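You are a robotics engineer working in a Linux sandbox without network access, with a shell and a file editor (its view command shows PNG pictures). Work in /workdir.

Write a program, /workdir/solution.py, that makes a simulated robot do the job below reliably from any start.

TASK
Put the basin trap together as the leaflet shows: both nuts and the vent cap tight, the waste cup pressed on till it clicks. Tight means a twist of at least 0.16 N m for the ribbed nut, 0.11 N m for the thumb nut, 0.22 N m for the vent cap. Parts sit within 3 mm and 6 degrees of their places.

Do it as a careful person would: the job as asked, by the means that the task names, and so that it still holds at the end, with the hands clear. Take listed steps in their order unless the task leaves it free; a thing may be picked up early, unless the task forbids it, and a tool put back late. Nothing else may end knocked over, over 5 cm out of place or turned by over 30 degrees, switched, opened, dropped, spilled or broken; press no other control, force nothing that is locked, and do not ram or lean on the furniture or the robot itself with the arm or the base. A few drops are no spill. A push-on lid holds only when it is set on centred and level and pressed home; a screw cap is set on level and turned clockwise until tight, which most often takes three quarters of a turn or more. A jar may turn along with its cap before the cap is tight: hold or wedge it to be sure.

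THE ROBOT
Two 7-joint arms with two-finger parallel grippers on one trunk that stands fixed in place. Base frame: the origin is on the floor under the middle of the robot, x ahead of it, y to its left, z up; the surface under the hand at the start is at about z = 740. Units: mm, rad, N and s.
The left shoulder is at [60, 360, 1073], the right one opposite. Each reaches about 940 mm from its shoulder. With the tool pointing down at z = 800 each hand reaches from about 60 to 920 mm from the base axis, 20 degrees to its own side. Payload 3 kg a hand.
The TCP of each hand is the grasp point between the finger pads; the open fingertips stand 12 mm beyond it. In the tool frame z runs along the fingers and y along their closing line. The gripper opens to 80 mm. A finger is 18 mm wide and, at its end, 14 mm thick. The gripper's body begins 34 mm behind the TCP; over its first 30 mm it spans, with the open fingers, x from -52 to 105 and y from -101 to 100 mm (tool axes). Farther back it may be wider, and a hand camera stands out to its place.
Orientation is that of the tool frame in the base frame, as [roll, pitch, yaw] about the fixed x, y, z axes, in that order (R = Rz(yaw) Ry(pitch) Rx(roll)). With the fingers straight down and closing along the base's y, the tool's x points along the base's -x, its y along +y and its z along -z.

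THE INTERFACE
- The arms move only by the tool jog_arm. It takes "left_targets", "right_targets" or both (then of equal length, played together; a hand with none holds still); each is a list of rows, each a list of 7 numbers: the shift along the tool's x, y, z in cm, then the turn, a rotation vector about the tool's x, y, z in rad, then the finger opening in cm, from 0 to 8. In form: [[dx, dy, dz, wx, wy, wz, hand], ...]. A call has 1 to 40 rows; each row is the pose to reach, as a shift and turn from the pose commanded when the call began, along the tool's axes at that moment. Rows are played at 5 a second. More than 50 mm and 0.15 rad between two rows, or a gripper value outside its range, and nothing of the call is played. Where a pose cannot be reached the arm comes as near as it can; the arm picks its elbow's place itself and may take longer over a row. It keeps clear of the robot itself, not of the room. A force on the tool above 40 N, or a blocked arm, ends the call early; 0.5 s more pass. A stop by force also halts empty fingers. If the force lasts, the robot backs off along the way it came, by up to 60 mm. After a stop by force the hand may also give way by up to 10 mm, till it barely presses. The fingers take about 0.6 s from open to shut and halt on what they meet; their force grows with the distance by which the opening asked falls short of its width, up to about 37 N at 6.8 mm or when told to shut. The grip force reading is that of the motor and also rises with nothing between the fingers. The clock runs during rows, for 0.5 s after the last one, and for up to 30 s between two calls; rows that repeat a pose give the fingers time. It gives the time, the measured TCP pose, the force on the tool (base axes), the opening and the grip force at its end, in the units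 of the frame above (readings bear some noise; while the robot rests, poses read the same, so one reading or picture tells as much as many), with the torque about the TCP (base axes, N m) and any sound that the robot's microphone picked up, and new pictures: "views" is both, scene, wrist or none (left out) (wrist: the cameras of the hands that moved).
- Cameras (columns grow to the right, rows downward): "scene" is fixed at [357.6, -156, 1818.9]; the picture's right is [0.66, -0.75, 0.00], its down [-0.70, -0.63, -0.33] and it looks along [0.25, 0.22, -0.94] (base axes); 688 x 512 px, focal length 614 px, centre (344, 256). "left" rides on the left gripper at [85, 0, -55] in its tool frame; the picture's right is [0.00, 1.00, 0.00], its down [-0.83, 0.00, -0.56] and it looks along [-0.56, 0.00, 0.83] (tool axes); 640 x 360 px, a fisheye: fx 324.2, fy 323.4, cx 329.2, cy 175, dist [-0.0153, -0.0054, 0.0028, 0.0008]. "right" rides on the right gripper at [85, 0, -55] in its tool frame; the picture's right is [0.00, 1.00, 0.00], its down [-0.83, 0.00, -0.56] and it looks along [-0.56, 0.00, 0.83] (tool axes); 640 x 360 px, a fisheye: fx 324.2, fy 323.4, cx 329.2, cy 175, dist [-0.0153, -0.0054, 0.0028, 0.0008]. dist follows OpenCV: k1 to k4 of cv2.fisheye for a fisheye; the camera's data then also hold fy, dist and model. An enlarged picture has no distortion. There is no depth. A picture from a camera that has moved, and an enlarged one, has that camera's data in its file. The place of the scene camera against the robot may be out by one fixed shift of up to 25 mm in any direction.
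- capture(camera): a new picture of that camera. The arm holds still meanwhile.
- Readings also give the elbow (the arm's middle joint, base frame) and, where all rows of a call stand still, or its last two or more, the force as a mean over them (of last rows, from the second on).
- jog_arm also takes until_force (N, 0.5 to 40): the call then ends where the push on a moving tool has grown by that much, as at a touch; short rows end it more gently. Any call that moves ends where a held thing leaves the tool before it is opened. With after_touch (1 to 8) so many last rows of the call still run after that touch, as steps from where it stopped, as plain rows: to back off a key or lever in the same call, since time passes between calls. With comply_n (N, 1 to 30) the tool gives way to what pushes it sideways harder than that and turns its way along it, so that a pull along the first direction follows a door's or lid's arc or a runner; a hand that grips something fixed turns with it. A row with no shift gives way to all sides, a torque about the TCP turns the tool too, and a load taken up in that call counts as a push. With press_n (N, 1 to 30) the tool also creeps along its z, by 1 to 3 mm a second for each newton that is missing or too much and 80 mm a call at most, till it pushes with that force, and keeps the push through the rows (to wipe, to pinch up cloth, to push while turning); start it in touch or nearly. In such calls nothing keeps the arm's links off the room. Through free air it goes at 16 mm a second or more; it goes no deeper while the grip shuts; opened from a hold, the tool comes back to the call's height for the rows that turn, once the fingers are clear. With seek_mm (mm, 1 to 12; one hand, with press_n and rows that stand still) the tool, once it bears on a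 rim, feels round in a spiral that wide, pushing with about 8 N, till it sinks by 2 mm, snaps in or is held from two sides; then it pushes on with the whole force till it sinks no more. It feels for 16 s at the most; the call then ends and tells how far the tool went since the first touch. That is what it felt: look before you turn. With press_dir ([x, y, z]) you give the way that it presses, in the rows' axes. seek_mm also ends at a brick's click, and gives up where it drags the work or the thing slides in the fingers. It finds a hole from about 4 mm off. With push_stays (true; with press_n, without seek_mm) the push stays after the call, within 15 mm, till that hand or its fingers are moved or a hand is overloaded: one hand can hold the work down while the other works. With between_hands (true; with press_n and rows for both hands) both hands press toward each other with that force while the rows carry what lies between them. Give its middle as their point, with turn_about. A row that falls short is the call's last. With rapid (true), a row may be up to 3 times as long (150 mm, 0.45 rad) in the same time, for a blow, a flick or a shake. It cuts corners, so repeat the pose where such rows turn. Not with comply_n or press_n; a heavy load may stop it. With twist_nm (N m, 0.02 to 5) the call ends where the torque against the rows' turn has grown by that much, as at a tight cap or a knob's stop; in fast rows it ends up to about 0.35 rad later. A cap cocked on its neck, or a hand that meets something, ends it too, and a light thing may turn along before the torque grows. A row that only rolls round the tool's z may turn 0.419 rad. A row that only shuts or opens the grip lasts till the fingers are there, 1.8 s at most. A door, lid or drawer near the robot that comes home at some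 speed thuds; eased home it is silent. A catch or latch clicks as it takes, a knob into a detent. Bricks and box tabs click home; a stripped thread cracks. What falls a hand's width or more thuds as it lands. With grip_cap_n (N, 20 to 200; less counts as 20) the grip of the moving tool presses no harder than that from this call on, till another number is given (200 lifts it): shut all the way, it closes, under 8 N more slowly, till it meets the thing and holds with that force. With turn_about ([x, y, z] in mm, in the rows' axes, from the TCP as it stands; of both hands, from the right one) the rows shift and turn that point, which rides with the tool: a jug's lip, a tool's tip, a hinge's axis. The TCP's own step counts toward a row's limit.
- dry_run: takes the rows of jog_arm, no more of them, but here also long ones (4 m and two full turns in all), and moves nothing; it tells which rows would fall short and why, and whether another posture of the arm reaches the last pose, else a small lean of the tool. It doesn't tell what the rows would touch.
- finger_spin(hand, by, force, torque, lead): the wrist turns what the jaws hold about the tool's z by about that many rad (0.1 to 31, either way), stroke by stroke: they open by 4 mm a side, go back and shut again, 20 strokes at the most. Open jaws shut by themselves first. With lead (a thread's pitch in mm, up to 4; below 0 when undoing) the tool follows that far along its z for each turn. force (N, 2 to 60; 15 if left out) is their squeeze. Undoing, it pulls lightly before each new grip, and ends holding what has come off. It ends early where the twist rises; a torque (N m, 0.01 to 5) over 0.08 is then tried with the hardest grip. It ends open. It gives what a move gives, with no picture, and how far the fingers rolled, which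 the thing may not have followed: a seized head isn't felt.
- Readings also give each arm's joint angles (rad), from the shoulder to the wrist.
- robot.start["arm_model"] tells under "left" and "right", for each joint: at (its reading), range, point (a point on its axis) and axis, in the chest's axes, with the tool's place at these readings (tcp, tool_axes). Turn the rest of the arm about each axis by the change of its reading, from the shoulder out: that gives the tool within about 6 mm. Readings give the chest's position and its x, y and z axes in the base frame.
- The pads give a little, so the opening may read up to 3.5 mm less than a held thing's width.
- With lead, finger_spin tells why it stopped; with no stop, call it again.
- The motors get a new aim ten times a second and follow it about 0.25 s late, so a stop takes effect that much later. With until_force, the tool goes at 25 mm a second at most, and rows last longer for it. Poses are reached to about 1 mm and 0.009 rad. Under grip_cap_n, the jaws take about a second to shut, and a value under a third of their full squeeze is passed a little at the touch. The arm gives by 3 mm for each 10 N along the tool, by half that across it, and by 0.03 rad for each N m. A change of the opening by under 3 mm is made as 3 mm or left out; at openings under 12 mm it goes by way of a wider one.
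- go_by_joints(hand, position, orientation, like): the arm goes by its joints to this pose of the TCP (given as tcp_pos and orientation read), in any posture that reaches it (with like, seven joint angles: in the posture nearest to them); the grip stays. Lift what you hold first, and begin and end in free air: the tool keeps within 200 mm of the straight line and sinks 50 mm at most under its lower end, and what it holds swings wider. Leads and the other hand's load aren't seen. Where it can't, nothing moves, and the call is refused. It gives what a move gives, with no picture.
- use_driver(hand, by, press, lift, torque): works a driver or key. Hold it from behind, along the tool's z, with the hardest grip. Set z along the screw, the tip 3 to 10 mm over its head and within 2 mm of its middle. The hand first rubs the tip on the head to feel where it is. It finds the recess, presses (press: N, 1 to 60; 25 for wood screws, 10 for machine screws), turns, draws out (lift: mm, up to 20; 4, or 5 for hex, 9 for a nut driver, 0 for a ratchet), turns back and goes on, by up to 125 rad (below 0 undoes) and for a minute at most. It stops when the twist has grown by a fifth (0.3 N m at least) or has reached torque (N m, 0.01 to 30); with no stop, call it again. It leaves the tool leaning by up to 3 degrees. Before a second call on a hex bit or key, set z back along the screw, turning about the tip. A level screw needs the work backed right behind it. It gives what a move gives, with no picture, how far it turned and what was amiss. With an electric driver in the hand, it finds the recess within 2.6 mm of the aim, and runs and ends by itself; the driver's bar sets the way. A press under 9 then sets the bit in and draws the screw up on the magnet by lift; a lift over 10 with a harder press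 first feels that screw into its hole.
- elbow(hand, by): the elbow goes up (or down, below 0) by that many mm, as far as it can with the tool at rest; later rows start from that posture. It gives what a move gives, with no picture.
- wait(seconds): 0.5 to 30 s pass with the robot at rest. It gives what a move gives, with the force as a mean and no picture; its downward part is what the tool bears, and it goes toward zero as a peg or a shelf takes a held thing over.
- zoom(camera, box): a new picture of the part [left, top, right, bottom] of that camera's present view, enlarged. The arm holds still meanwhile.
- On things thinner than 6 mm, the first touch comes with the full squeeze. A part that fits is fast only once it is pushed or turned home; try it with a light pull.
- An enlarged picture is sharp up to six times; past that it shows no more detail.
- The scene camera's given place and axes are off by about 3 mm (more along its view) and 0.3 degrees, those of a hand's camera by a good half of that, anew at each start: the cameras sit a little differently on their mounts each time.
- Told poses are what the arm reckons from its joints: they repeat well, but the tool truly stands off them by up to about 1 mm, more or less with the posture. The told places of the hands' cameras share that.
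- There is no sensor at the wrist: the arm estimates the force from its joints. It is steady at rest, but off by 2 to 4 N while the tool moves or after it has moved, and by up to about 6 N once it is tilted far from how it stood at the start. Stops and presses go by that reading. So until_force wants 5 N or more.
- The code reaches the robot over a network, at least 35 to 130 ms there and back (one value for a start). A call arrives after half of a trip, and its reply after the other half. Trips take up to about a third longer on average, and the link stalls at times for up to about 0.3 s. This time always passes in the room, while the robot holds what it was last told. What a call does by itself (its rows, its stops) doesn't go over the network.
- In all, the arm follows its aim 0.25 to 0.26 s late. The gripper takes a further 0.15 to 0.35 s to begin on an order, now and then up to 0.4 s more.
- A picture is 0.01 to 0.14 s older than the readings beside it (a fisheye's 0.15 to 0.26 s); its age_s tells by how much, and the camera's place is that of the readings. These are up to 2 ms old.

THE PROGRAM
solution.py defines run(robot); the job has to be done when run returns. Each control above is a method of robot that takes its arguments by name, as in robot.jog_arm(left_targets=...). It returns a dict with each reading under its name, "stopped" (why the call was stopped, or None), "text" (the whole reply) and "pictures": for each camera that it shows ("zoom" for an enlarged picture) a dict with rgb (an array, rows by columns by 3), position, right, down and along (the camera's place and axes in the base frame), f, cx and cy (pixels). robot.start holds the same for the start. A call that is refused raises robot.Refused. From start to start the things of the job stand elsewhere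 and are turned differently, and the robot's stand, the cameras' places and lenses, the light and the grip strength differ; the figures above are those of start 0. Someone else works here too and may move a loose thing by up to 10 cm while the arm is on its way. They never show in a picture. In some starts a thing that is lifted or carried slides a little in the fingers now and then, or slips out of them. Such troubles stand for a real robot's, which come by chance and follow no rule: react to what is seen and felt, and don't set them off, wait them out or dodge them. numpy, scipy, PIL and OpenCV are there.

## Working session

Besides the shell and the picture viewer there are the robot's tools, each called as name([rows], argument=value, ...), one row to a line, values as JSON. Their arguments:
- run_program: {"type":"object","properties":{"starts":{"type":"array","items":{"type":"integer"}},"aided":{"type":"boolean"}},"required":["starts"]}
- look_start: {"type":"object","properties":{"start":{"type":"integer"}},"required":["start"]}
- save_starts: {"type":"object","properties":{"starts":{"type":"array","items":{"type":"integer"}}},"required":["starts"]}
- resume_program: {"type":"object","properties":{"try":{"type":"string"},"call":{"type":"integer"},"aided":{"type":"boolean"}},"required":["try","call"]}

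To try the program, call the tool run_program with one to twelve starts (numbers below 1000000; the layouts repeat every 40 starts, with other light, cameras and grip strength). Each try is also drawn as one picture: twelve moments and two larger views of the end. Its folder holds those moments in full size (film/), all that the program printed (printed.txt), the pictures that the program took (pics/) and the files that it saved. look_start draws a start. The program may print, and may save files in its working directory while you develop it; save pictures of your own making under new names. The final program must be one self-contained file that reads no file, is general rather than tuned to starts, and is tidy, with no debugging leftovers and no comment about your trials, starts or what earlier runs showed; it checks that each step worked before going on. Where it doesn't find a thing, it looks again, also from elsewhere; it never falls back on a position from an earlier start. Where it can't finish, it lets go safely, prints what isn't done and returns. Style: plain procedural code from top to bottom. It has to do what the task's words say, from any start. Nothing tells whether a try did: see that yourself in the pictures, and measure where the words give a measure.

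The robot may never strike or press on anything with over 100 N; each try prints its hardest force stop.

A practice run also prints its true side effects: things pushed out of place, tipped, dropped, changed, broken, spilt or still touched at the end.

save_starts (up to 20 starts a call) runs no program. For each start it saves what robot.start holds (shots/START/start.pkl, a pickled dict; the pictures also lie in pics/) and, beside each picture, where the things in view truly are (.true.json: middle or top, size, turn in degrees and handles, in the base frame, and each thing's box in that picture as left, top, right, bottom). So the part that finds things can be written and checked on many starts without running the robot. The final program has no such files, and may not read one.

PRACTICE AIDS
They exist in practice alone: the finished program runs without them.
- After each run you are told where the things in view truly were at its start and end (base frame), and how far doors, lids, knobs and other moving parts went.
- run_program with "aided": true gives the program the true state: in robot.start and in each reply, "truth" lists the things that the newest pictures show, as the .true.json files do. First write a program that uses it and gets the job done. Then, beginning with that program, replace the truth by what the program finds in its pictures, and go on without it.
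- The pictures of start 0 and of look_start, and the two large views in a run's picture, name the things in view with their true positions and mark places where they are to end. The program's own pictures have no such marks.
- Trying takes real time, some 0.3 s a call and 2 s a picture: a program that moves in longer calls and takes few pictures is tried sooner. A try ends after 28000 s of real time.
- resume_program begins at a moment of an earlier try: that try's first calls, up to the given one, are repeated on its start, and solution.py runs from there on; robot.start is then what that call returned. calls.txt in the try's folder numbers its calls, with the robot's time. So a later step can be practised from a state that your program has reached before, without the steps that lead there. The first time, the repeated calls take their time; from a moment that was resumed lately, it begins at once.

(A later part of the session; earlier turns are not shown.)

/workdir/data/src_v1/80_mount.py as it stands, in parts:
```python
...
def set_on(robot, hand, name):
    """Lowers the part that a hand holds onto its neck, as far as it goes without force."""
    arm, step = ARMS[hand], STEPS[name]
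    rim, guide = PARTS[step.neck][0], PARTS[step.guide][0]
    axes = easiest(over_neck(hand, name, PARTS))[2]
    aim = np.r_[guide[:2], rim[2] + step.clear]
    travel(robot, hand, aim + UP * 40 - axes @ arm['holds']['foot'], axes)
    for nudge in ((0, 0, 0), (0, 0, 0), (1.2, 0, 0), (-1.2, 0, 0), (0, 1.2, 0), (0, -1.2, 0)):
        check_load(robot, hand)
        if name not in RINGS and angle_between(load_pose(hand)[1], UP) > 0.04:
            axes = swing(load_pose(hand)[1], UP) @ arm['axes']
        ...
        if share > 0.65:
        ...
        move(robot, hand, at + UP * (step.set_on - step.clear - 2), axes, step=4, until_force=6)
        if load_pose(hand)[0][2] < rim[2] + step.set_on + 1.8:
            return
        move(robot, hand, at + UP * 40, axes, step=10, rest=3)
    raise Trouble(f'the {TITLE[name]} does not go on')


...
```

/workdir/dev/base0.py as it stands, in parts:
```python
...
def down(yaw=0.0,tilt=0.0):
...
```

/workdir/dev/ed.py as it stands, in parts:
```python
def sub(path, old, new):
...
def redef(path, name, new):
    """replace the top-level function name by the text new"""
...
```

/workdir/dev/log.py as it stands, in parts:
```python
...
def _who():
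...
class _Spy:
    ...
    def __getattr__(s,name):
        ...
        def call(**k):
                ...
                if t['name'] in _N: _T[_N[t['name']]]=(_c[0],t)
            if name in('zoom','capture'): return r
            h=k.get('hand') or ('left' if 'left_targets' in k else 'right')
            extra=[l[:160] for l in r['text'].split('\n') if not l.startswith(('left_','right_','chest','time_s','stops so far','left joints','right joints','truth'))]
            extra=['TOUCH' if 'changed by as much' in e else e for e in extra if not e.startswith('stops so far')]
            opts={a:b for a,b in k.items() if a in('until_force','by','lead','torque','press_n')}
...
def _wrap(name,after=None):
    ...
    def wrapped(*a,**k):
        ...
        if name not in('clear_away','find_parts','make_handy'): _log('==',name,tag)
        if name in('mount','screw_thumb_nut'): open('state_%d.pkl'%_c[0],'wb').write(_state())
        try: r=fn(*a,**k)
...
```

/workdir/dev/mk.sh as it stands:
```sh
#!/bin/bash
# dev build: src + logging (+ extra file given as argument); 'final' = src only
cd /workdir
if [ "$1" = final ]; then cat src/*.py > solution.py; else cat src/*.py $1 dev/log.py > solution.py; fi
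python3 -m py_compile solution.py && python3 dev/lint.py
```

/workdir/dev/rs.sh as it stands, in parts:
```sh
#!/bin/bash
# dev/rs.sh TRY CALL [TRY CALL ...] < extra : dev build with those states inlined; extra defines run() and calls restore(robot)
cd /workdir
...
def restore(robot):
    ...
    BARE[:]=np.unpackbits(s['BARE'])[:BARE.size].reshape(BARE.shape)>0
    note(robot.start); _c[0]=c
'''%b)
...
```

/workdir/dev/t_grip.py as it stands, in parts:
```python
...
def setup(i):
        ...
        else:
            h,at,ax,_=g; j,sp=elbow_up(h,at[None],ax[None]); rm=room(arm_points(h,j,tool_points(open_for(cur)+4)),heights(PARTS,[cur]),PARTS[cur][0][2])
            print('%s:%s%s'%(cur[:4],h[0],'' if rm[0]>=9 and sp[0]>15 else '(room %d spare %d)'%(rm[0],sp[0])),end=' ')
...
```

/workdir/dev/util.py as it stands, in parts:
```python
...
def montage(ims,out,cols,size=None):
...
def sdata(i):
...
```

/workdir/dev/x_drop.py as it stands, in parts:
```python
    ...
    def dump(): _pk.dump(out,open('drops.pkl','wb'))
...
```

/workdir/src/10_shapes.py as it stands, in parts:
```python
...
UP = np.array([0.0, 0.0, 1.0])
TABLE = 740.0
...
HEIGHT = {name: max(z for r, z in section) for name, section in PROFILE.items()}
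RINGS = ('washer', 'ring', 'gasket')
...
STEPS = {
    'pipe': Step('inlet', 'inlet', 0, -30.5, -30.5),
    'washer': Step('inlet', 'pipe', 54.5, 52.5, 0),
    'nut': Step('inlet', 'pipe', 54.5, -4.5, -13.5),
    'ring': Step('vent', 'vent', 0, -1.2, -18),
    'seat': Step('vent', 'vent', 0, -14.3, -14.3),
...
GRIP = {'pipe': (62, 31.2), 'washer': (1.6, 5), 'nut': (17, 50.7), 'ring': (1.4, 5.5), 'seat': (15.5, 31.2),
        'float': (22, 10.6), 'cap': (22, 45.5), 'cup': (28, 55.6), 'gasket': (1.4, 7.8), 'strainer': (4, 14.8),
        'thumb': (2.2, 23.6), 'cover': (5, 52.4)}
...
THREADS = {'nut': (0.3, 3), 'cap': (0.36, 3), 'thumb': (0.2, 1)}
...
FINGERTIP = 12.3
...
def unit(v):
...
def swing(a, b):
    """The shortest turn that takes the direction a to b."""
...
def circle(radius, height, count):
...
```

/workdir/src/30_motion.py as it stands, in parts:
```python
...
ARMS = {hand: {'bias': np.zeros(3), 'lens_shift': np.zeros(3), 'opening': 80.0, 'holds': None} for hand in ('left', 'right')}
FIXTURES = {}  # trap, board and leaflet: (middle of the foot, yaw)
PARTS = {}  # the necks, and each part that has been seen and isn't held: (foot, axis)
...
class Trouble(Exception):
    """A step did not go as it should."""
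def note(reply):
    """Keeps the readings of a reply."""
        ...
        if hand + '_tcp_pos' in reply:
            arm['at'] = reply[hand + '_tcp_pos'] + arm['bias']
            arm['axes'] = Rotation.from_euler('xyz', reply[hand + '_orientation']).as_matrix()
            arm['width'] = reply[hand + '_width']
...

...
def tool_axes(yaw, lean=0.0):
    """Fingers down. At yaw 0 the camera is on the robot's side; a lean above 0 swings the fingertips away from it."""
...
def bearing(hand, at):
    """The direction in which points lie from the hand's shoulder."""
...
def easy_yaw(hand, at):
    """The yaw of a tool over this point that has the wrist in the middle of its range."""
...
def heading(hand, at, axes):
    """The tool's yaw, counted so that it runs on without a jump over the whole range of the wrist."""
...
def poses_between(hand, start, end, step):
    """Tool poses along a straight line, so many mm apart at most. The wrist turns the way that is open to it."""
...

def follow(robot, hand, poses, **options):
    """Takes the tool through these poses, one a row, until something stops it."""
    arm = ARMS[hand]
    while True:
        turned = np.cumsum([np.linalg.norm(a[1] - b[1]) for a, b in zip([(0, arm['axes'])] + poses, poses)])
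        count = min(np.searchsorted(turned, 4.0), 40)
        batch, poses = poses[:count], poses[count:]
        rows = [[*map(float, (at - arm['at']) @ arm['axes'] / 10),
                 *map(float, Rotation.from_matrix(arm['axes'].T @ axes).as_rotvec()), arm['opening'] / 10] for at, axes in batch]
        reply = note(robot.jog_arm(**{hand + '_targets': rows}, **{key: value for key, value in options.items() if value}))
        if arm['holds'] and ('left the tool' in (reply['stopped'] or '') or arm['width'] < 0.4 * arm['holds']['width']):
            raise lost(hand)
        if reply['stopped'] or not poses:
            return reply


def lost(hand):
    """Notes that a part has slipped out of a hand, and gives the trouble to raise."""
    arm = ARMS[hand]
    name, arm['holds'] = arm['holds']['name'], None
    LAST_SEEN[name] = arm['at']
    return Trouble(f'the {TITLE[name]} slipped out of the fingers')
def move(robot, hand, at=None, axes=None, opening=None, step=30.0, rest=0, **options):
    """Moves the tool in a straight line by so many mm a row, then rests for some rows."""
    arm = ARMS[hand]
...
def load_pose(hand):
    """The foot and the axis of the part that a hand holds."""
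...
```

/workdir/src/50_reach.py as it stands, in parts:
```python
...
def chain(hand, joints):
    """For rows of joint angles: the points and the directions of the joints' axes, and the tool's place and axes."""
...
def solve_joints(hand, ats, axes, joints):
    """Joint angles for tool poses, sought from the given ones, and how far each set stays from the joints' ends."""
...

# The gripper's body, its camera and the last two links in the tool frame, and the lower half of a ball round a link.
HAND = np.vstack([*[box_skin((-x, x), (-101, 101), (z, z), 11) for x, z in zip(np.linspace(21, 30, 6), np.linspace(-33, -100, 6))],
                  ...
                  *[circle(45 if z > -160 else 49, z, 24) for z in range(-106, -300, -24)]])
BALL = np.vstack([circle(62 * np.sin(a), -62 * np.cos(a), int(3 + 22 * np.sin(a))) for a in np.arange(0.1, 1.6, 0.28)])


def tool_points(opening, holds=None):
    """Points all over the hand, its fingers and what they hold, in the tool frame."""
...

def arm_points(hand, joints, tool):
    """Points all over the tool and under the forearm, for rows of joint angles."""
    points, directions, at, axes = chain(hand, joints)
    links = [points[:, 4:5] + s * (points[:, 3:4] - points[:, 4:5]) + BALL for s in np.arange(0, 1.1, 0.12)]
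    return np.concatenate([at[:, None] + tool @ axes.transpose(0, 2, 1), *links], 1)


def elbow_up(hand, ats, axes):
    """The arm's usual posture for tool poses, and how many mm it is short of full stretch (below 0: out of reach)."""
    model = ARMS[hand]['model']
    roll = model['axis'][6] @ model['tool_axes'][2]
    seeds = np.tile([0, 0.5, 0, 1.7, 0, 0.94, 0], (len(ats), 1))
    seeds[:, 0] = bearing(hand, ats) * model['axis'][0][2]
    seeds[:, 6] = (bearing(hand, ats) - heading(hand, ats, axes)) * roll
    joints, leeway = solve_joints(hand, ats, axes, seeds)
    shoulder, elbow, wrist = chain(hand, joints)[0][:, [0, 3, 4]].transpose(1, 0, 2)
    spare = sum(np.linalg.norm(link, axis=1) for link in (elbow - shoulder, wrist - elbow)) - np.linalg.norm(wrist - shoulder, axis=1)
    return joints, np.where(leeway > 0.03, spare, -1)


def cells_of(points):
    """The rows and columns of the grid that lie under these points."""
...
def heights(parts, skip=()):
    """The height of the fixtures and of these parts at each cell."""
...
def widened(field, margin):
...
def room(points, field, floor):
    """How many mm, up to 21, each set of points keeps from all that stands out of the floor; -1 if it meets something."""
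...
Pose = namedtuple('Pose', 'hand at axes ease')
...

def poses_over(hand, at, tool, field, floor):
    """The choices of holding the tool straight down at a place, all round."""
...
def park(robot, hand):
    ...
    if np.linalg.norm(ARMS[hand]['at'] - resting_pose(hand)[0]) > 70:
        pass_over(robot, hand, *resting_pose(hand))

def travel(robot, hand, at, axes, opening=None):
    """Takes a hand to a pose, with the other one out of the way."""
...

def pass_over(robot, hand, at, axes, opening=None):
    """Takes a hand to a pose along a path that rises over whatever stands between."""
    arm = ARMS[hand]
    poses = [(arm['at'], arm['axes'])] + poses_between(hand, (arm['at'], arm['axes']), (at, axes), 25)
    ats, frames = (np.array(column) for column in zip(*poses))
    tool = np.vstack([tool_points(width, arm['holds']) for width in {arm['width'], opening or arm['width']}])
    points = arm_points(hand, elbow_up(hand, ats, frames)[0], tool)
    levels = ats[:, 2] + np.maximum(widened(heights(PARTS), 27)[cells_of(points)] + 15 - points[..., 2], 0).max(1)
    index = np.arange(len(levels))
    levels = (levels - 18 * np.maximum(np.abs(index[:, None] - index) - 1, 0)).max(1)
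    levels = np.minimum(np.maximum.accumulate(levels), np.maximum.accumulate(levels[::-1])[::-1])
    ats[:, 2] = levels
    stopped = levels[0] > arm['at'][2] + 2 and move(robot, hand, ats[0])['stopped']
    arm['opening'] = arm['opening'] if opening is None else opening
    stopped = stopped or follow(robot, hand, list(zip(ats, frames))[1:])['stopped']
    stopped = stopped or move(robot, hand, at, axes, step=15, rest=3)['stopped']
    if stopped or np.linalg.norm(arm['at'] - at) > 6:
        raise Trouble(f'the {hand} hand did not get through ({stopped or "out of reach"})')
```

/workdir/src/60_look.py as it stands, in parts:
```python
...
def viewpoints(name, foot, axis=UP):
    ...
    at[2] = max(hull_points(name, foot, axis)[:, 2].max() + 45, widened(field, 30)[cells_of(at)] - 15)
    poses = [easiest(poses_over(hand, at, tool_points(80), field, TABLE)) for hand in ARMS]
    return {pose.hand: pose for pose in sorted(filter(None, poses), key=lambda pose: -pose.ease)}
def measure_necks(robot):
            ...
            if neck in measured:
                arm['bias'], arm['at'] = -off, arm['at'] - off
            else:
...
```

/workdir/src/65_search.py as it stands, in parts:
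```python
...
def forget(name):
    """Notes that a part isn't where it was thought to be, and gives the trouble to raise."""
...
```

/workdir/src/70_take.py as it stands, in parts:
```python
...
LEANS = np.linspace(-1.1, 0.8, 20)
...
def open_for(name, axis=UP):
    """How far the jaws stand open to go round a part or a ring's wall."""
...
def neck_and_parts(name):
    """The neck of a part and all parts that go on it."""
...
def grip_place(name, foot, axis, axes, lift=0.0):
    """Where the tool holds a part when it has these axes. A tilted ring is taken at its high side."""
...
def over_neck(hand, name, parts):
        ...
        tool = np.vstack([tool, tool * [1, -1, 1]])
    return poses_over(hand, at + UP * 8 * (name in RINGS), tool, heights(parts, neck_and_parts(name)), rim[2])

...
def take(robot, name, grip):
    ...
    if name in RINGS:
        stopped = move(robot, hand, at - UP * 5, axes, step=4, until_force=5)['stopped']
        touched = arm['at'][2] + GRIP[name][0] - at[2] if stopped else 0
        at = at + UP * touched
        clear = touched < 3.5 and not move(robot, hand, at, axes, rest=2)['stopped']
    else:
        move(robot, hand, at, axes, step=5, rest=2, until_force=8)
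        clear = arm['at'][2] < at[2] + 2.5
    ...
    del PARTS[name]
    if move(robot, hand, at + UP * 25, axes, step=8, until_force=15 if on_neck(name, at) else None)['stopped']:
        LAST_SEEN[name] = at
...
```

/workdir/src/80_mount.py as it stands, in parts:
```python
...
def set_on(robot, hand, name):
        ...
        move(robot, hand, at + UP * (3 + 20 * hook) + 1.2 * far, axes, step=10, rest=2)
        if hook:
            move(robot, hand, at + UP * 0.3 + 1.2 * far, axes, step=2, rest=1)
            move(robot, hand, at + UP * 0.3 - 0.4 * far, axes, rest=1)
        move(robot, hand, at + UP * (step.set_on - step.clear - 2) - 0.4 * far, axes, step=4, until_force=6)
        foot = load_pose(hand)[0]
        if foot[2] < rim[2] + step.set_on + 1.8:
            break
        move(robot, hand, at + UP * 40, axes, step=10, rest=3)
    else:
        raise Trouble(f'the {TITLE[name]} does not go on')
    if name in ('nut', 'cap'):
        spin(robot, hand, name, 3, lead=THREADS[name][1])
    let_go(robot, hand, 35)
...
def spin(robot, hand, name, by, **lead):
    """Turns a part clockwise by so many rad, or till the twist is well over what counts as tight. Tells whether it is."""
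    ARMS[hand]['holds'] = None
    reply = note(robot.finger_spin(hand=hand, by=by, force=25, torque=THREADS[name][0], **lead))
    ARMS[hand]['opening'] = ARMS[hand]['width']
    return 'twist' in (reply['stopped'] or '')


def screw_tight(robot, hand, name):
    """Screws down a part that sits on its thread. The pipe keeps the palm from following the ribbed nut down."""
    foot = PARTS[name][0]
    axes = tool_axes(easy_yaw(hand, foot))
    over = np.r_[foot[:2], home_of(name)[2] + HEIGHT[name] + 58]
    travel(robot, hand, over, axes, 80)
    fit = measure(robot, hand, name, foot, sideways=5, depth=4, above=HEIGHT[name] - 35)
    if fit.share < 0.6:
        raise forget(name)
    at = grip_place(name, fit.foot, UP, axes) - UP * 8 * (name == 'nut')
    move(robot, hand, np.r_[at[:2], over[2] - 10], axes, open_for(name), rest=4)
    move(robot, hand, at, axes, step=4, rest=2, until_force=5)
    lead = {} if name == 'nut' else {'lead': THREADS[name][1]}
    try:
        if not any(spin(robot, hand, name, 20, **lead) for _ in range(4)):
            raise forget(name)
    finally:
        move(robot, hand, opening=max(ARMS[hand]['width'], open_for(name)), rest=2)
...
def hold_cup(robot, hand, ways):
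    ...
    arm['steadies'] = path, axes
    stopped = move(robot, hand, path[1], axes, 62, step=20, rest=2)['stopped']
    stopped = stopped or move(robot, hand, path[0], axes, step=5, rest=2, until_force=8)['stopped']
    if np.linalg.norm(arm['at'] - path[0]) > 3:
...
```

```bash
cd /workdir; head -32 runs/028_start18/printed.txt
```

```text
at [784.7  29.9 990.1] [ 0.38  1.13  0.14  0.49 -0.13  1.52  0.45]
(0, 0, -30) 3 2 cmd [  0.   0. -30.] meas-cmd [ 0.3 -0.3 -0.4] tilt [-0. -0.  1.] [ 1.   2.7 -0.1]
(0, 0, 30) 3 2 cmd [0. 0. 0.] meas-cmd [-0.3 -0.1 -0.5] tilt [-0. -0.  1.] [-0.1 -0.3 -1.1]
(0, 0, -30) 3 2 cmd [  0.   0. -30.] meas-cmd [0.2 0.  0. ] tilt [-0. -0.  1.] [1.  2.8 1.4]
(0, 0, 0) 1 5 cmd [  0.   0. -30.] meas-cmd [ 0.1 -0.1 -0.1] tilt [-0. -0.  1.] [0.9 2.8 1.3]
(0, 0, 30) 3 2 cmd [0. 0. 0.] meas-cmd [-0.2 -0.5 -0.5] tilt [-0. -0.  1.] [-1.3  0.6 -1.6]
(0, 0, -30) 10 2 cmd [  0.   0. -30.] meas-cmd [ 0.8 -0.1 -0.4] tilt [-0. -0.  1.] [-0.2 -0.4 -1.8]
(0, 0, -5) 2 2 cmd [  0.   0. -35.] meas-cmd [ 0.9 -0.1 -0.1] tilt [-0. -0.  1.] [ 0.3  0.  -0.4]
(0, 0, -5) 2 2 cmd [  0.   0. -40.] meas-cmd [ 0.3  0.1 -0.4] tilt [-0. -0.  2.] [ 0.6 -0.6 -0.2]
(0, 0, -5) 2 0 cmd [  0.   0. -45.] meas-cmd [ 0.7 -0.3 -0.4] tilt [-0. -0.  2.] [ 0.5  0.2 -0.4]
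(-0.5, 0, 0) 1 2 cmd [ -0.5   0.  -45. ] meas-cmd [ 0.  -0.1 -0.1] tilt [-0. -0.  1.] [ 1.6  1.2 -1.4]
(-0.5, 0, 0) 1 2 cmd [ -1.   0. -45.] meas-cmd [ 0.5 -0.2 -0.1] tilt [-0. -0.  1.] [ 1.6  1.1 -1.4]
(-0.5, 0, 0) 1 2 cmd [ -1.5   0.  -45. ] meas-cmd [ 0.3  0.3 -0.4] tilt [-0. -0.  1.] [ 0.3  0.8 -0.3]
(-0.5, 0, 0) 1 2 cmd [ -2.   0. -45.] meas-cmd [ 0.8  0.3 -0.3] tilt [-0. -0.  1.] [ 0.2  0.8 -0.4]
(0.5, 0, 0) 1 2 cmd [ -1.5   0.  -45. ] meas-cmd [ 0.3  0.3 -0.3] tilt [-0. -0.  1.] [ 0.2  0.7 -0.3]
(0.5, 0, 0) 1 2 cmd [ -1.   0. -45.] meas-cmd [ 0.5 -0.1 -0.3] tilt [-0. -0.  1.] [-0.4  0.4 -1.5]
(0.5, 0, 0) 1 2 cmd [ -0.5   0.  -45. ] meas-cmd [ 0.  -0.1 -0.3] tilt [-0. -0.  1.] [-0.2  0.5 -1.5]
(0.5, 0, 0) 1 2 cmd [  0.   0. -45.] meas-cmd [ 0.5 -0.2 -0.3] tilt [-0. -0.  1.] [-0.7  1.6 -0.9]
(0.5, 0, 0) 1 2 cmd [  0.5   0.  -45. ] meas-cmd [ 0.  -0.2 -0.2] tilt [-0. -0.  1.] [-0.6  1.5 -1. ]
(0, 0.5, 0) 1 2 cmd [  0.5   0.5 -45. ] meas-cmd [ 0.3  0.2 -0.2] tilt [-0. -0.  1.] [-0.2  0.7 -1.7]
(0, 0.5, 0) 1 2 cmd [  0.5   1.  -45. ] meas-cmd [ 0.3 -0.3 -0.3] tilt [-0. -0.  1.] [-0.2  0.8 -1.6]
(0, 0.5, 0) 1 2 cmd [  0.5   1.5 -45. ] meas-cmd [ 0.6  0.2 -0.3] tilt [-0. -0.  1.] [-0.8  0.9 -1.5]
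(0, -0.5, 0) 1 2 cmd [  0.5   1.  -45. ] meas-cmd [ 0.3 -0.1 -0.5] tilt [-0. -0.  1.] [ 0.1  0.9 -0.3]
(0, -0.5, 0) 1 2 cmd [  0.5   0.5 -45. ] meas-cmd [ 0.3  0.4 -0.4] tilt [-0. -0.  1.] [ 0.1  0.9 -0.3]
(0, -0.5, 0) 1 2 cmd [  0.5   0.  -45. ] meas-cmd [ 0.  -0.2 -0.4] tilt [-0. -0.  1.] [-0.4  1.8 -0.2]
(0, -0.5, 0) 1 2 cmd [  0.5  -0.5 -45. ] meas-cmd [ 0.1  0.3 -0.4] tilt [-0. -0.  1.] [-0.5  1.8 -0.3]
(0, 0, 45) 3 2 cmd [ 0.5 -0.5  0. ] meas-cmd [-0.5  0.8 -0.1] tilt [-0. -0.  2.] [-0.2  0.7 -1.7]
at [561.2  99.9 989.7] [ 0.28  0.14  0.2   2.11 -0.04  0.89  0.5 ]
(0, 0, -30) 3 2 cmd [  0.   0. -30.] meas-cmd [-0.1 -0.1  0.3] tilt [-0. -0.  1.] [ 1.8 -0.2  1.7]
(0, 0, 30) 3 2 cmd [0. 0. 0.] meas-cmd [-0.3  0.  -0.3] tilt [-0. -0.  1.] [-0.2  1.4  0.5]
(0, 0, -30) 3 2 cmd [  0.   0. -30.] meas-cmd [-0.1  0.   0.4] tilt [-0. -0.  1.] [ 0.4 -0.3  1.1]
(0, 0, 0) 1 5 cmd [  0.   0. -30.] meas-cmd [0.  0.  0.5] tilt [-0. -0.  1.] [ 0.4 -0.3  1.2]
```

```bash
cd /workdir && python3 - <<'EOF'
import sys; sys.path.insert(0,'dev')
from ed import *
sub('30',"""            arm['at'] = reply[hand + '_tcp_pos'] + arm['bias']
""","""            at = reply[hand + '_tcp_pos'] + arm['bias']
            if np.linalg.norm(at - arm.get('at', 0)) > 0.3:
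                arm['aim'] = at
            arm['at'] = at
""")
redef('30','follow','''
def follow(robot, hand, poses, **options):
    """Takes the tool through these poses, one a row. Gives the reason if it was stopped on the way.

    Rows count from the pose last commanded (the aim), round which the measured one scatters."""
    arm = ARMS[hand]
    while poses:
        turned = np.cumsum([np.linalg.norm(a[1] - b[1]) for a, b in zip([(0, arm['axes'])] + poses, poses)])
        count = min(np.searchsorted(turned, 4.0), 40)
        batch, poses = poses[:count], poses[count:]
        rows = [[*map(float, (at - arm['aim']) @ arm['axes'] / 10),
                 *map(float, Rotation.from_matrix(arm['axes'].T @ axes).as_rotvec()), arm['opening'] / 10] for at, axes in batch]
        reply = note(robot.jog_arm(**{hand + '_targets': rows}, **{key: value for key, value in options.items() if value}))
        if arm['holds'] and ('left the tool' in (reply['stopped'] or '') or arm['width'] < 0.4 * arm['holds']['width']):
            raise lost(hand)
        miss = arm['at'] - batch[-1][0]
        if reply['stopped'] or ('out of reach' in reply['text'] and np.linalg.norm(miss) > 4):
            return reply['stopped'] or 'out of reach'
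        if np.linalg.norm(miss) < 2.5:
            arm['aim'] = batch[-1][0] + 0.35 * miss
''')
sub('30','''"""Moves the tool in a straight line by so many mm a row, then rests for some rows."""''','''"""Moves the tool in a straight line by so many mm a row, then rests for some rows. Gives the reason of a stop."""''')
sub('60',"arm['bias'], arm['at'] = -off, arm['at'] - off","arm.update(bias=-off, at=arm['at'] - off, aim=arm['aim'] - off)")
# forearm
sub('50',"""BALL = np.vstack([circle(62 * np.sin(a), -62 * np.cos(a), int(3 + 22 * np.sin(a))) for a in np.arange(0.1, 1.6, 0.28)])
""","""BALL = np.vstack([circle(np.sin(a), -np.cos(a), int(3 + 22 * np.sin(a))) for a in np.arange(0.1, 1.6, 0.28)])
# The forearm as balls: how far back from the wrist, how far toward the robot's middle, and the radius.
FOREARM = np.array([(0, -5, 58), (0, 40, 56), (0, 80, 56), (50, 85, 46), (95, 80, 40), (140, 70, 40), (190, 50, 46),
                    (240, 20, 58), (290, 0, 62), (340, 0, 64), (390, 0, 70)])
""")
sub('50',"# The gripper's body, its camera and the last two links in the tool frame, and the lower half of a ball round a link.","# The gripper's body, its camera and the last two links in the tool frame, and the lower half of a ball.")
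redef('50','arm_points','''
def arm_points(hand, joints, tool):
    """Points all over the tool and under the forearm, for rows of joint angles."""
    points, directions, at, axes = chain(hand, joints)
    sign = np.sign(ARMS[hand]['shoulder'][1])
    middles = points[:, 4:5] + sign * FOREARM[:, :2] @ (directions[:, 4:6] * [[1], [-1]])
    balls = middles[:, :, None] + FOREARM[:, 2, None, None] * BALL
    return np.concatenate([at[:, None] + tool @ axes.transpose(0, 2, 1), balls.reshape(len(joints), -1, 3)], 1)


def within_reach(hand, ats, axes):
    """Places of the tool, drawn in where the arm would be fully stretched, and how many mm it is short of that."""
    model = ARMS[hand]['model']
    shoulder, elbow, wrist = model['point'][[0, 3, 5]]
    offset, pointing = model['tool_axes'] @ (model['tcp'] - wrist), axes[..., 2]
    line = ats - offset[2] * pointing - shoulder
    line -= np.hypot(*offset[:2]) * unit(line - pointing * (line * pointing).sum(-1, keepdims=True))
    spare = np.linalg.norm(elbow - shoulder) + np.linalg.norm(wrist - elbow) - np.linalg.norm(line, axis=-1)
    return ats + unit(line * [1, 1, 0]) * 1.1 * np.minimum(spare - 3, 0)[..., None], spare
''')
redef('50','elbow_up','''
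def elbow_up(hand, ats, axes):
    """The arm's usual posture for tool poses, and how far it stays from the joints' ends."""
    model = ARMS[hand]['model']
    roll = model['axis'][6] @ model['tool_axes'][2]
    seeds = np.tile([0, 0.5, 0, 1.7, 0, 0.94, 0], (len(ats), 1))
    seeds[:, 0] = bearing(hand, ats) * model['axis'][0][2]
    seeds[:, 6] = (bearing(hand, ats) - heading(hand, ats, axes)) * roll
    return solve_joints(hand, within_reach(hand, ats, axes)[0], axes, seeds)
''')
redef('50','ease','''
def ease(hand, ats, axes, tool, field, floor, least_spare=4.0):
    """How well the arm stands at each of these tool poses; below 0 it can't, or it comes too near something."""
    (joints, leeway), spare = elbow_up(hand, ats, axes), within_reach(hand, ats, axes)[1]
    kept = room(arm_points(hand, joints, tool), field, floor)
    twist = np.abs(heading(hand, ats, axes) - easy_yaw(hand, ats))
    merit = 10 + np.sqrt(np.clip(kept, 0, 15)) * 2 + np.sqrt(np.clip(spare, 0, 64)) - 0.4 * twist ** 2
    return np.where((kept >= 3) & (spare > least_spare) & (leeway > 0.03) & (twist < 2.55), merit, -1)
''')
redef('50','poses_over','''
def poses_over(hand, at, tool, field, floor, least_spare):
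    """The choices of holding the tool straight down at a place, all round."""
    frames = np.array([tool_axes(easy_yaw(hand, at) + yaw) for yaw in np.linspace(-2.2, 2.2, 23)])
    merits = ease(hand, np.tile(at, (23, 1)), frames, tool, field, floor, least_spare)
    return [Pose(hand, at, *choice) for choice in zip(frames, merits)]
''')
redef('50','pass_over','''
def pass_over(robot, hand, at, axes, opening=None):
    """Takes a hand to a pose, or as near as it reaches, along a path that rises over whatever stands between."""
    arm = ARMS[hand]
    poses = [(arm['at'], arm['axes'])] + poses_between(hand, (arm['at'], arm['axes']), (at, axes), 25)
    ats, frames = (np.array(column) for column in zip(*poses))
    tool = np.vstack([tool_points(width, arm['holds']) for width in {arm['width'], opening or arm['width']}])
    points = arm_points(hand, elbow_up(hand, ats, frames)[0], tool)
    levels = ats[:, 2] + np.maximum(widened(heights(PARTS), 27)[cells_of(points)] + 15 - points[..., 2], 0).max(1)
    index = np.arange(len(levels))
    levels = (levels - 18 * np.maximum(np.abs(index[:, None] - index) - 1, 0)).max(1)
    ats[:, 2] = np.minimum(np.maximum.accumulate(levels), np.maximum.accumulate(levels[::-1])[::-1])
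    path = list(zip(within_reach(hand, ats, frames)[0], frames))
    at = within_reach(hand, at, axes)[0]
    stopped = ats[0, 2] > arm['at'][2] + 2 and move(robot, hand, *path[0])
    arm['opening'] = arm['opening'] if opening is None else opening
    path = [(arm['at'], arm['axes']), *path[1:]]
    rows = [pose for start, end in zip(path, path[1:]) for pose in poses_between(hand, start, end, 45)]
    stopped = stopped or follow(robot, hand, rows + poses_between(hand, path[-1], (at, axes), 15) + [(at, axes)] * 3)
    if stopped:
        raise Trouble(f'the {hand} hand did not get through: {stopped}')
''')
sub('60',"tool_points(80), field, TABLE)) for hand in ARMS]","tool_points(80), field, TABLE, -20)) for hand in ARMS]")
sub('70',"heights(parts, neck_and_parts(name)), rim[2])","heights(parts, neck_and_parts(name)), rim[2], -3)")
sub('70',"step=4, until_force=5)['stopped']","step=4, until_force=5)")
sub('70',"not move(robot, hand, at, axes, rest=2)['stopped']","not move(robot, hand, at, axes, rest=2)")
sub('70',"else None)['stopped']:","else None):")
sub('80',"62, step=20, rest=2)['stopped']","62, step=20, rest=2)")
sub('80',"until_force=8)['stopped']","until_force=8)")
sub('80',"""        foot = load_pose(hand)[0]
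        if foot[2] < rim[2] + step.set_on + 1.8:
            break
""","""        if load_pose(hand)[0][2] < rim[2] + step.set_on + 1.8:
            break
""")
sub('80',"""    if name in ('nut', 'cap'):
        spin(""","""    if hook:
        back, tip = swing(wanted, unit(UP + far * hook / 4)), arm['at'] + axes[:, 2] * FINGERTIP + 3 * far
        move(robot, hand, tip + back @ (arm['at'] - tip) - UP * 0.5, back @ axes, rest=1)
    if name in ('nut', 'cap'):
        spin(""")
redef('80','screw_tight','''
def screw_tight(robot, hand, name):
    """Screws down a part that sits on its thread. The pipe keeps the palm from following the ribbed nut down."""
    arm, foot = ARMS[hand], PARTS[name][0]
    axes = tool_axes(easy_yaw(hand, foot))
    at = grip_place(name, foot, UP, axes) - UP * 8 * (name == 'nut')
    over = np.r_[at[:2], PARTS[STEPS[name].neck][0][2] + max(STEPS[name].clear + 8, STEPS[name].set_on + HEIGHT[name]) + 22]
    travel(robot, hand, over, axes, open_for(name))
    move(robot, hand, at, axes, step=4, rest=2, until_force=5)
    move(robot, hand, opening=0, rest=4, grip_cap_n=25)
    lead = {} if name == 'nut' else {'lead': THREADS[name][1]}
    tight = abs(arm['width'] - GRIP[name][1]) < 3 and any(spin(robot, hand, name, 20, **lead) for _ in range(4))
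    move(robot, hand, opening=max(arm['width'], open_for(name)), rest=3)
    move(robot, hand, over, step=10)
    if not tight:
        raise forget(name)
''')
sub('80',"""    ARMS[hand]['holds'] = None
    reply = note(robot.finger_spin(hand=hand, by=by, force=25, torque=THREADS[name][0], **lead))
    ARMS[hand]['opening'] = ARMS[hand]['width']
""","""    reply = note(robot.finger_spin(hand=hand, by=by, force=25, torque=THREADS[name][0], **lead))
    ARMS[hand].update(holds=None, opening=ARMS[hand]['width'])
""")
EOF
grep -n "\['stopped'\]" src/*.py; grep -n "elbow_up" src/*.py dev/t_grip.py
```

```text
src/30_motion.py:91:        if arm['holds'] and ('left the tool' in (reply['stopped'] or '') or arm['width'] < 0.4 * arm['holds']['width']):
src/30_motion.py:94:        if reply['stopped'] or ('out of reach' in reply['text'] and np.linalg.norm(miss) > 4):
src/30_motion.py:95:            return reply['stopped'] or 'out of reach'
src/80_mount.py:91:    return 'twist' in (reply['stopped'] or '')
src/50_reach.py:76:def elbow_up(hand, ats, axes):
src/50_reach.py:120:    (joints, leeway), spare = elbow_up(hand, ats, axes), within_reach(hand, ats, axes)[1]
src/50_reach.py:167:    points = arm_points(hand, elbow_up(hand, ats, frames)[0], tool)
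src/80_mount.py:118:    working = arm_points(other, elbow_up(other, *over)[0], np.zeros((0, 3)))[0, ::20] + UP * 30
src/80_mount.py:173:    joints = elbow_up(hand, at[None], axes[None])[0][0]
dev/t_grip.py:30:            h,at,ax,_=g; j,sp=elbow_up(h,at[None],ax[None]); rm=room(arm_points(h,j,tool_points(open_for(cur)+4)),heights(PARTS,[cur]),PARTS[cur][0][2])
dev/t_grip.py:33:            for h in ARMS: ARMS[h]['joints']=elbow_up(h,*[x[None] for x in resting_pose(h)])[0][0]
```

```bash
cd /workdir && python3 - <<'EOF'
import sys; sys.path.insert(0,'dev')
from ed import *
sub('80',"rest=4, grip_cap_n=25)","rest=4, grip_cap_n=200)")
sub('50',"""    rows = [pose for start, end in zip(path, path[1:]) for pose in poses_between(hand, start, end, 45)]
""","""    rows = [pose for start, end in zip(path, path[1:]) for pose in poses_between(hand, start, end, 45)] + path[-1:]
""")
sub('dev/log.py',"if name in('mount','screw_thumb_nut')","if name in('mount','screw_thumb_nut','bring')")
sub('dev/log.py',"            if name in('zoom','capture'): return r\n","""            if name in('zoom','capture'): return r
            _pk.dump((_c[0],name,_who(),k,{a:b for a,b in r.items() if a not in('pictures','truth','text')}),_calls); _calls.flush()
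""")
sub('dev/log.py',"_T={}; ","_calls=open('calls.pkl','wb'); _T={}; ")
sub('dev/log.py',"if not e.startswith('stops so far')]","if not e.startswith('stops so far') and not('leant' in e and e in _said)]; _said.update(extra)")
sub('dev/log.py',"_T={}; ","_said=set(); _T={}; ")
sub('dev/rs.sh',"note(robot.start); _c[0]=c","[ARMS[h].setdefault('aim',ARMS[h]['at']) for h in ARMS]; note(robot.start); _c[0]=c")
sub('dev/t_grip.py',"j,sp=elbow_up(h,at[None],ax[None]);","j,_=elbow_up(h,at[None],ax[None]); sp=within_reach(h,at[None],ax[None])[1];")
EOF
dev/mk.sh; (python3 dev/t_grip.py 0 1 2 3 4 5 6 7 8 9 > /tmp/g1.txt 2>&1 & python3 dev/t_grip.py 10 11 12 13 14 15 16 17 18 19 > /tmp/g2.txt 2>&1; wait); cat /tmp/g1.txt /tmp/g2.txt
```

```text
unused: []
longest line 138
0 [690.  71.]: [bring float left lean 0.60 -> [510. -10. 740.] tilt 0.00] pipe:l wash:l nut:l ring:l seat:r floa:l cap:l cup:l gask:l stra:l [thumb NO WAY] (holder left 6 ways, dir [-0.21 -0.98 -0.07]) cove:r 8s
1 [591. -79.]: [bring seat right lean -0.00 -> [ 420. -130.  740.] tilt 0.00] pipe:l wash:l nut:l ring:l seat:l floa:r cap:l cup:l gask:l stra:l thum:r (holder left 6 ways, dir [-0.1  -0.99 -0.07]) cove:r 6s
2 [537. -28.]: [bring seat left lean -0.10 -> [ 390. -100.  740.] tilt 0.00] [bring float right lean 0.60 -> [ 420. -190.  740.] tilt 0.00] pipe:l wash:r nut:l ring:l seat:l floa:l cap:r cup:l gask:l stra:l thum:r (holder left 6 ways, dir [-0.21 -0.98 -0.07]) cove:r 8s
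3 [591. -79.]: pipe:l wash:l nut:l ring:l seat:r floa:r cap:r cup:l gask:l stra:l [thumb NO WAY] (holder left 6 ways, dir [-0.1  -0.99 -0.07]) cove:r 6s
4 [687. -31.]: pipe:l wash:l nut:r ring:l seat:r floa:r cap:r(room 3 spare 160) cup:l gask:l stra:l thum:r (holder left 6 ways, dir [ 0.   -1.   -0.07]) cove:r 5s
5 [591. 119.]: [bring float left lean -0.20 -> [450.  20. 740.] tilt 0.00] pipe:l wash:l nut:l ring:l seat:r floa:r cap:l cup:l gask:l stra:l thum:r (holder left 6 ways, dir [ 0.1  -0.99 -0.07]) cove:l 7s
6 [639.  23.]: [bring cap right lean 0.70 -> [510. -10. 740.] tilt 0.00] [bring cover right lean 0.10 -> [480.  80. 740.] tilt 0.00] pipe:l wash:l nut:l ring:l seat:r floa:r cap:l cup:l gask:l stra:l thum:l (holder left 6 ways, dir [ 0.   -1.   -0.07]) cove:l 8s
7 [ 537. -229.]: [bring seat right lean 0.60 -> [ 420. -280.  740.] tilt 0.00] pipe:l wash:l nut:l ring:r seat:r floa:r cap:r cup:l gask:l stra:l thum:l (holder left 6 ways, dir [-0.21 -0.98 -0.07]) cove:r 6s
8 [690. -28.]: [bring float right lean 0.30 -> [540. -70. 740.] tilt 0.00] [bring cup left lean 0.40 -> [540.  50. 740.] tilt 0.00] pipe:l wash:l nut:l ring:l seat:r floa:r cap:r cup:l gask:l stra:l thum:r (holder left 6 ways, dir [ 0.   -1.   -0.07]) cove:r 8s
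9 [540. -28.]: [bring seat right lean 0.50 -> [ 420. -190.  740.] tilt 0.00] pipe:l wash:l nut:l ring:l seat:l floa:l cap:r cup:l gask:l stra:l thum:r (holder left 6 ways, dir [-0.31 -0.95 -0.07]) cove:l 7s
10 [489. -79.]: [bring float right lean 0.40 -> [ 360. -220.  740.] tilt 0.00] [bring cap right lean 0.20 -> [ 420. -310.  740.] tilt 0.00] [bring thumb left lean 0.20 -> [300. -40. 740.] tilt 0.00] pipe:r wash:l nut:l ring:l seat:r floa:l cap:r cup:l gask:l stra:l thum:l (holder left 6 ways, dir [-0.31 -0.95 -0.07]) cove:r 10s
11 [591.  71.]: [bring cap right lean 0.60 -> [450.  20. 740.] tilt 0.00] pipe:l wash:l nut:l ring:l seat:r floa:r cap:r cup:l gask:l stra:l thum:r (holder left 6 ways, dir [-0.21 -0.98 -0.07]) cove:l 6s
12 [639. -25.]: [bring thumb right lean -0.00 -> [480.  50. 740.] tilt 0.00] pipe:l wash:l nut:l ring:l seat:l floa:r cap:r cup:l gask:l stra:l thum:l (holder left 6 ways, dir [ 0.   -1.   -0.07]) cove:r 7s
13 [738. -28.]: [bring thumb right lean 0.50 -> [570.  80. 740.] tilt 0.00] pipe:l wash:l nut:l ring:l seat:r floa:r cap:r cup:l gask:l stra:l thum:l (holder left 6 ways, dir [ 0.   -1.   -0.07]) cove:r 6s
14 [642. -28.]: pipe:l(room 15 spare 4) wash:l nut:l ring:l seat:r floa:r cap:r cup:l gask:l stra:l thum:r (holder left 6 ways, dir [ 0.   -1.   -0.07]) cove:r 5s
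15 [687.  71.]: [bring seat right lean 0.20 -> [540. -40. 740.] tilt 0.00] pipe:l wash:l nut:l ring:l seat:l floa:l(room 6 spare 153) cap:l cup:l gask:l stra:l thum:l (holder left 6 ways, dir [-0.21 -0.98 -0.07]) cove:r 6s
16 [591.  71.]: pipe:l wash:l nut:l ring:l seat:l floa:l(room 6 spare 134) cap:l cup:l gask:l stra:l thum:l (holder left 6 ways, dir [-0.21 -0.98 -0.07]) cove:r 5s
17 [588. -28.]: pipe:l wash:l nut:l ring:l seat:r floa:l cap:r cup:l gask:l stra:l thum:r (holder left 6 ways, dir [-0.31 -0.95 -0.07]) cove:r 5s
18 [786.  71.]: [bring seat right lean -0.00 -> [630.  80. 740.] tilt 0.00] [bring float right lean 0.30 -> [ 630. -100.  740.] tilt 0.00] [bring cap right lean -0.00 -> [ 630. -190.  740.] tilt 0.00] [bring cup left lean -0.60 -> [690. 320. 740.] tilt 0.00] pipe:l wash:l nut:l ring:l seat:l floa:l cap:l(room 21 spare 9) cup:l gask:l stra:l thum:l (holder right 3 ways, dir [ 0.91 -0.41 -0.07]) cove:l 15s
19 [639. 122.]: pipe:l wash:l nut:l ring:l seat:l floa:l cap:r cup:l gask:l stra:l thum:l (holder left 6 ways, dir [-0.31 -0.95 -0.07]) cove:l 5s
```

```bash
cd /workdir && cat > dev/t_l3.py <<'EOF'
import sys; sys.path.insert(0,'dev')
from t_grip import *
for i in range(20):
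    setup(i); tr=FIXTURES['trap'][0]
    near={n:(PARTS[n][0]-tr)[:2].round().astype(int).tolist() for n in STEPS}
    print(i,tr[:2],'leaflet',(FIXTURES['leaflet'][0]-tr)[:2],round(FIXTURES['leaflet'][1],2),{n:v for n,v in near.items() if abs(v[1])<230 and v[0]>-30 and n not in RINGS})
for i,name in ((0,'thumb'),(3,'thumb')):
    setup(i); foot=PARTS[name][0]; field=heights(PARTS,[name])
    for hand in ARMS:
        fr=np.array([tool_axes(y,l) for l in LEANS for y in np.radians(np.arange(0,360,6))]); ats=np.array([grip_place(name,foot,UP,a) for a in fr])
        j,lee=elbow_up(hand,ats,fr); sp=within_reach(hand,ats,fr)[1]; tool=tool_points(open_for(name)+4)
        pts=arm_points(hand,j,tool); kt=room(pts[:,:len(tool)],field,740); ka=room(pts[:,len(tool):],field,740)
        ok=np.flatnonzero((kt>=0)&(sp>0)&(lee>0))
        print(i,hand,[(int(k%60*6),round(float(LEANS[k//60]),1),int(kt[k]),int(ka[k]),int(sp[k])) for k in ok[np.argsort(-np.minimum(kt,ka)[ok])][:12]])
EOF
python3 dev/t_l3.py
```

```text
0 [690.  71.] leaflet [276. -66.] 0.14 {'thumb': [90, -51]}
1 [591. -79.] leaflet [ 288. -111.] 0.14 {'seat': [97, 10]}
2 [537. -28.] leaflet [249. 108.] 0.07 {'seat': [99, 7], 'float': [-10, -165]}
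3 [591. -79.] leaflet [216. -90.] -0.07 {'thumb': [71, -25]}
4 [687. -31.] leaflet [318. -87.] -0.28 {'pipe': [19, 161], 'cap': [-3, -191]}
5 [591. 119.] leaflet [ 264. -123.] 0.1 {'float': [108, -28]}
6 [639.  23.] leaflet [306. -57.] 0.07 {'cover': [140, -118]}
7 [ 537. -229.] leaflet [294. -96.] -0.17 {'seat': [-7, -169], 'cap': [106, -116]}
8 [690. -28.] leaflet [288.  42.] 0.03 {'seat': [136, -204], 'float': [146, -90]}
9 [540. -28.] leaflet [303. -96.] 0.03 {'pipe': [131, 26], 'nut': [230, 173], 'seat': [-8, -168], 'thumb': [48, -187]}
10 [489. -79.] leaflet [288. -90.] -0.07 {'nut': [12, 195], 'float': [-5, -181], 'cap': [59, -151]}
11 [591.  71.] leaflet [ 246. -132.] -0.03 {'seat': [-5, -225]}
12 [639. -25.] leaflet [ 279. -165.] 0.0 {'thumb': [92, -91]}
13 [738. -28.] leaflet [ 231. -156.] -0.03 {'cap': [54, -222]}
14 [642. -28.] leaflet [327.  60.] 0.1 {'pipe': [141, 44], 'seat': [40, -198], 'cap': [114, -82]}
15 [687.  71.] leaflet [339.  30.] 0.17 {'seat': [51, -147]}
16 [591.  71.] leaflet [339. -24.] 0.07 {'float': [90, 50], 'cover': [103, -153]}
17 [588. -28.] leaflet [ 252. -117.] 0.21 {'thumb': [37, -198]}
18 [786.  71.] leaflet [306.  75.] 0.0 {'float': [29, -210], 'cup': [151, 169]}
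19 [639. 122.] leaflet [243. -36.] -0.17 {'thumb': [40, -220]}
0 left [(162, 0.0, 0, 21, 2), (168, 0.0, 0, 21, 2), (174, 0.0, 0, 21, 2), (180, 0.0, 0, 21, 2), (186, 0.0, 0, 21, 2), (192, 0.0, 0, 21, 2), (198, 0.0, 0, 21, 2)]
0 right []
3 left []
3 right []
```

```bash
cd /workdir && cat > /tmp/t.py <<'EOF'
import sys; sys.path.insert(0,'dev')
from t_grip import *
setup(0); name='thumb'; foot=PARTS[name][0]; field=heights(PARTS,[name]); tr=FIXTURES['trap'][0]
print(foot,tr,FIXTURES['leaflet'])
for hand in ARMS:
  for l in (0.1,0,-.1,-.2,-.3,-.4):
    ax=tool_axes(np.pi,l); at=grip_place(name,foot,UP,ax); tool=tool_points(open_for(name)+4)
    j,lee=elbow_up(hand,at[None],ax[None]); pts=arm_points(hand,j,tool)[0]
    tops=widened(field,3)[cells_of(pts)]; bad=pts[:,2]<np.where(tops>740.5,tops+3,740)
    b=np.flatnonzero(bad)
    print(hand,l,'spare %.0f'%within_reach(hand,at,ax)[1],lee,'twist',heading(hand,at,ax)-easy_yaw(hand,at),bad.sum(),[(tool[k].round().tolist() if k<len(tool) else 'arm',(pts[k]-tr).round().tolist(),float(tops[k]-740)) for k in b[::max(1,len(b)//3)]])
d=sdata(0); montage([p['rgb'] for p in d['pics'][:4]],'pics/m.png',2)
EOF
python3 /tmp/t.py; ls runs/004_start11 | head -30; ls shots/0/pics
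```

```text
[780.  20. 740.] [690.  71. 740.] (array([966.,   5., 740.]), np.float64(0.13962634015954636))
left 0.1 spare -16 [0.39] twist -1.9151135777031971 19 [([-52.0, -17.0, -80.0], [28.0, -25.0, 100.0], 122.0), ([-52.0, -6.0, -69.0], [27.0, -37.0, 89.0], 122.0), ([-52.0, 6.0, -58.0], [26.0, -48.0, 79.0], 128.0), ([-52.0, 17.0, -48.0], [25.0, -59.0, 68.0], 145.0)]
left 0 spare 2 [0.36] twist -1.9148994810784234 2 [([-52.0, -17.0, -48.0], [37.0, -34.0, 63.0], 66.0), ([-52.0, -6.0, -48.0], [37.0, -45.0, 63.0], 66.0)]
left -0.1 spare 19 [0.5] twist -1.914685190199922 6 [([-52.0, -17.0, -58.0], [32.0, -34.0, 68.0], 66.0), ([-52.0, -6.0, -58.0], [32.0, -45.0, 68.0], 66.0), ([-52.0, 6.0, -58.0], [32.0, -57.0, 68.0], 66.0)]
left -0.2 spare 35 [0.57] twist -1.9144728488526717 29 [([-52.0, -17.0, -90.0], [20.0, -34.0, 94.0], 145.0), ([-52.0, -6.0, -69.0], [25.0, -45.0, 73.0], 145.0), ([-52.0, 17.0, -90.0], [20.0, -68.0, 94.0], 145.0), ([-45.0, -6.0, -130.0], [20.0, -45.0, 135.0], 145.0)]
left -0.3 spare 49 [0.61] twist -1.9142645870513846 51 [([-52.0, -17.0, -90.0], [13.0, -34.0, 87.0], 145.0), ([-52.0, 6.0, -90.0], [13.0, -57.0, 87.0], 145.0), ([-33.0, 60.0, -119.0], [22.0, -111.0, 120.0], 128.0)]
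left -0.4 spare 61 [0.63] twist -1.9140624994352997 92 [([-30.0, -101.0, -100.0], [22.0, 50.0, 97.0], 125.0), ([-35.0, -17.0, -69.0], [30.0, -34.0, 67.0], 66.0), ([-33.0, 44.0, -119.0], [12.0, -95.0, 114.0], 128.0), ([-36.0, -27.0, -154.0], [-4.0, -24.0, 145.0], 145.0)]
right 0.1 spare -33 [0.41] twist 1.8709076893705585 112 [([-23.0, -101.0, -46.0], [37.0, 32.0, 64.0], 66.0), ([-43.0, 6.0, -48.0], [17.0, -75.0, 67.0], 128.0), ([0.0, 31.0, 12.0], [54.0, -100.0, 3.0], 12.0), ([0.0, -36.0, 12.0], [54.0, -33.0, 3.0], 12.0)]
right 0 spare -15 [0.38] twist 1.8706788745606049 26 [([-52.0, -17.0, -90.0], [20.0, -43.0, 105.0], 145.0), ([-52.0, -6.0, -80.0], [20.0, -55.0, 94.0], 145.0), ([-52.0, 6.0, -69.0], [20.0, -66.0, 84.0], 145.0), ([-45.0, 6.0, -106.0], [28.0, -66.0, 121.0], 128.0)]
right -0.1 spare 1 [0.35] twist 1.87044986112365 14 [([-52.0, -17.0, -90.0], [27.0, -35.0, 100.0], 122.0), ([-52.0, -6.0, -90.0], [27.0, -46.0, 100.0], 128.0), ([-52.0, 6.0, -90.0], [27.0, -58.0, 100.0], 128.0), ([-52.0, 17.0, -90.0], [27.0, -69.0, 100.0], 128.0)]
right -0.2 spare 17 [0.46] twist 1.870222940022847 29 [([-52.0, -17.0, -90.0], [20.0, -34.0, 94.0], 145.0), ([-52.0, -6.0, -69.0], [25.0, -45.0, 73.0], 145.0), ([-52.0, 17.0, -90.0], [20.0, -68.0, 94.0], 145.0), ([-45.0, -6.0, -130.0], [20.0, -45.0, 135.0], 145.0)]
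right -0.3 spare 30 [0.53] twist 1.8700003871514306 50 [([-52.0, -17.0, -90.0], [13.0, -34.0, 87.0], 145.0), ([-43.0, -6.0, -48.0], [33.0, -45.0, 50.0], 66.0), ([-33.0, 44.0, -119.0], [22.0, -95.0, 120.0], 128.0), ([-42.0, -17.0, -130.0], [11.0, -34.0, 129.0], 145.0)]
right -0.4 spare 42 [0.56] twist 1.869784440261418 91 [([-30.0, -101.0, -100.0], [22.0, 50.0, 97.0], 125.0), ([-35.0, -17.0, -69.0], [30.0, -34.0, 67.0], 66.0), ([-33.0, 44.0, -119.0], [12.0, -95.0, 114.0], 128.0), ([-36.0, -27.0, -154.0], [-4.0, -24.0, 145.0], 145.0)]
calls.txt
film.png
printed.txt
solution.py
000_left.json
000_left.png
000_left.true.json
000_right.json
000_right.png
000_right.true.json
000_scene.json
000_scene.png
000_scene.true.json
```

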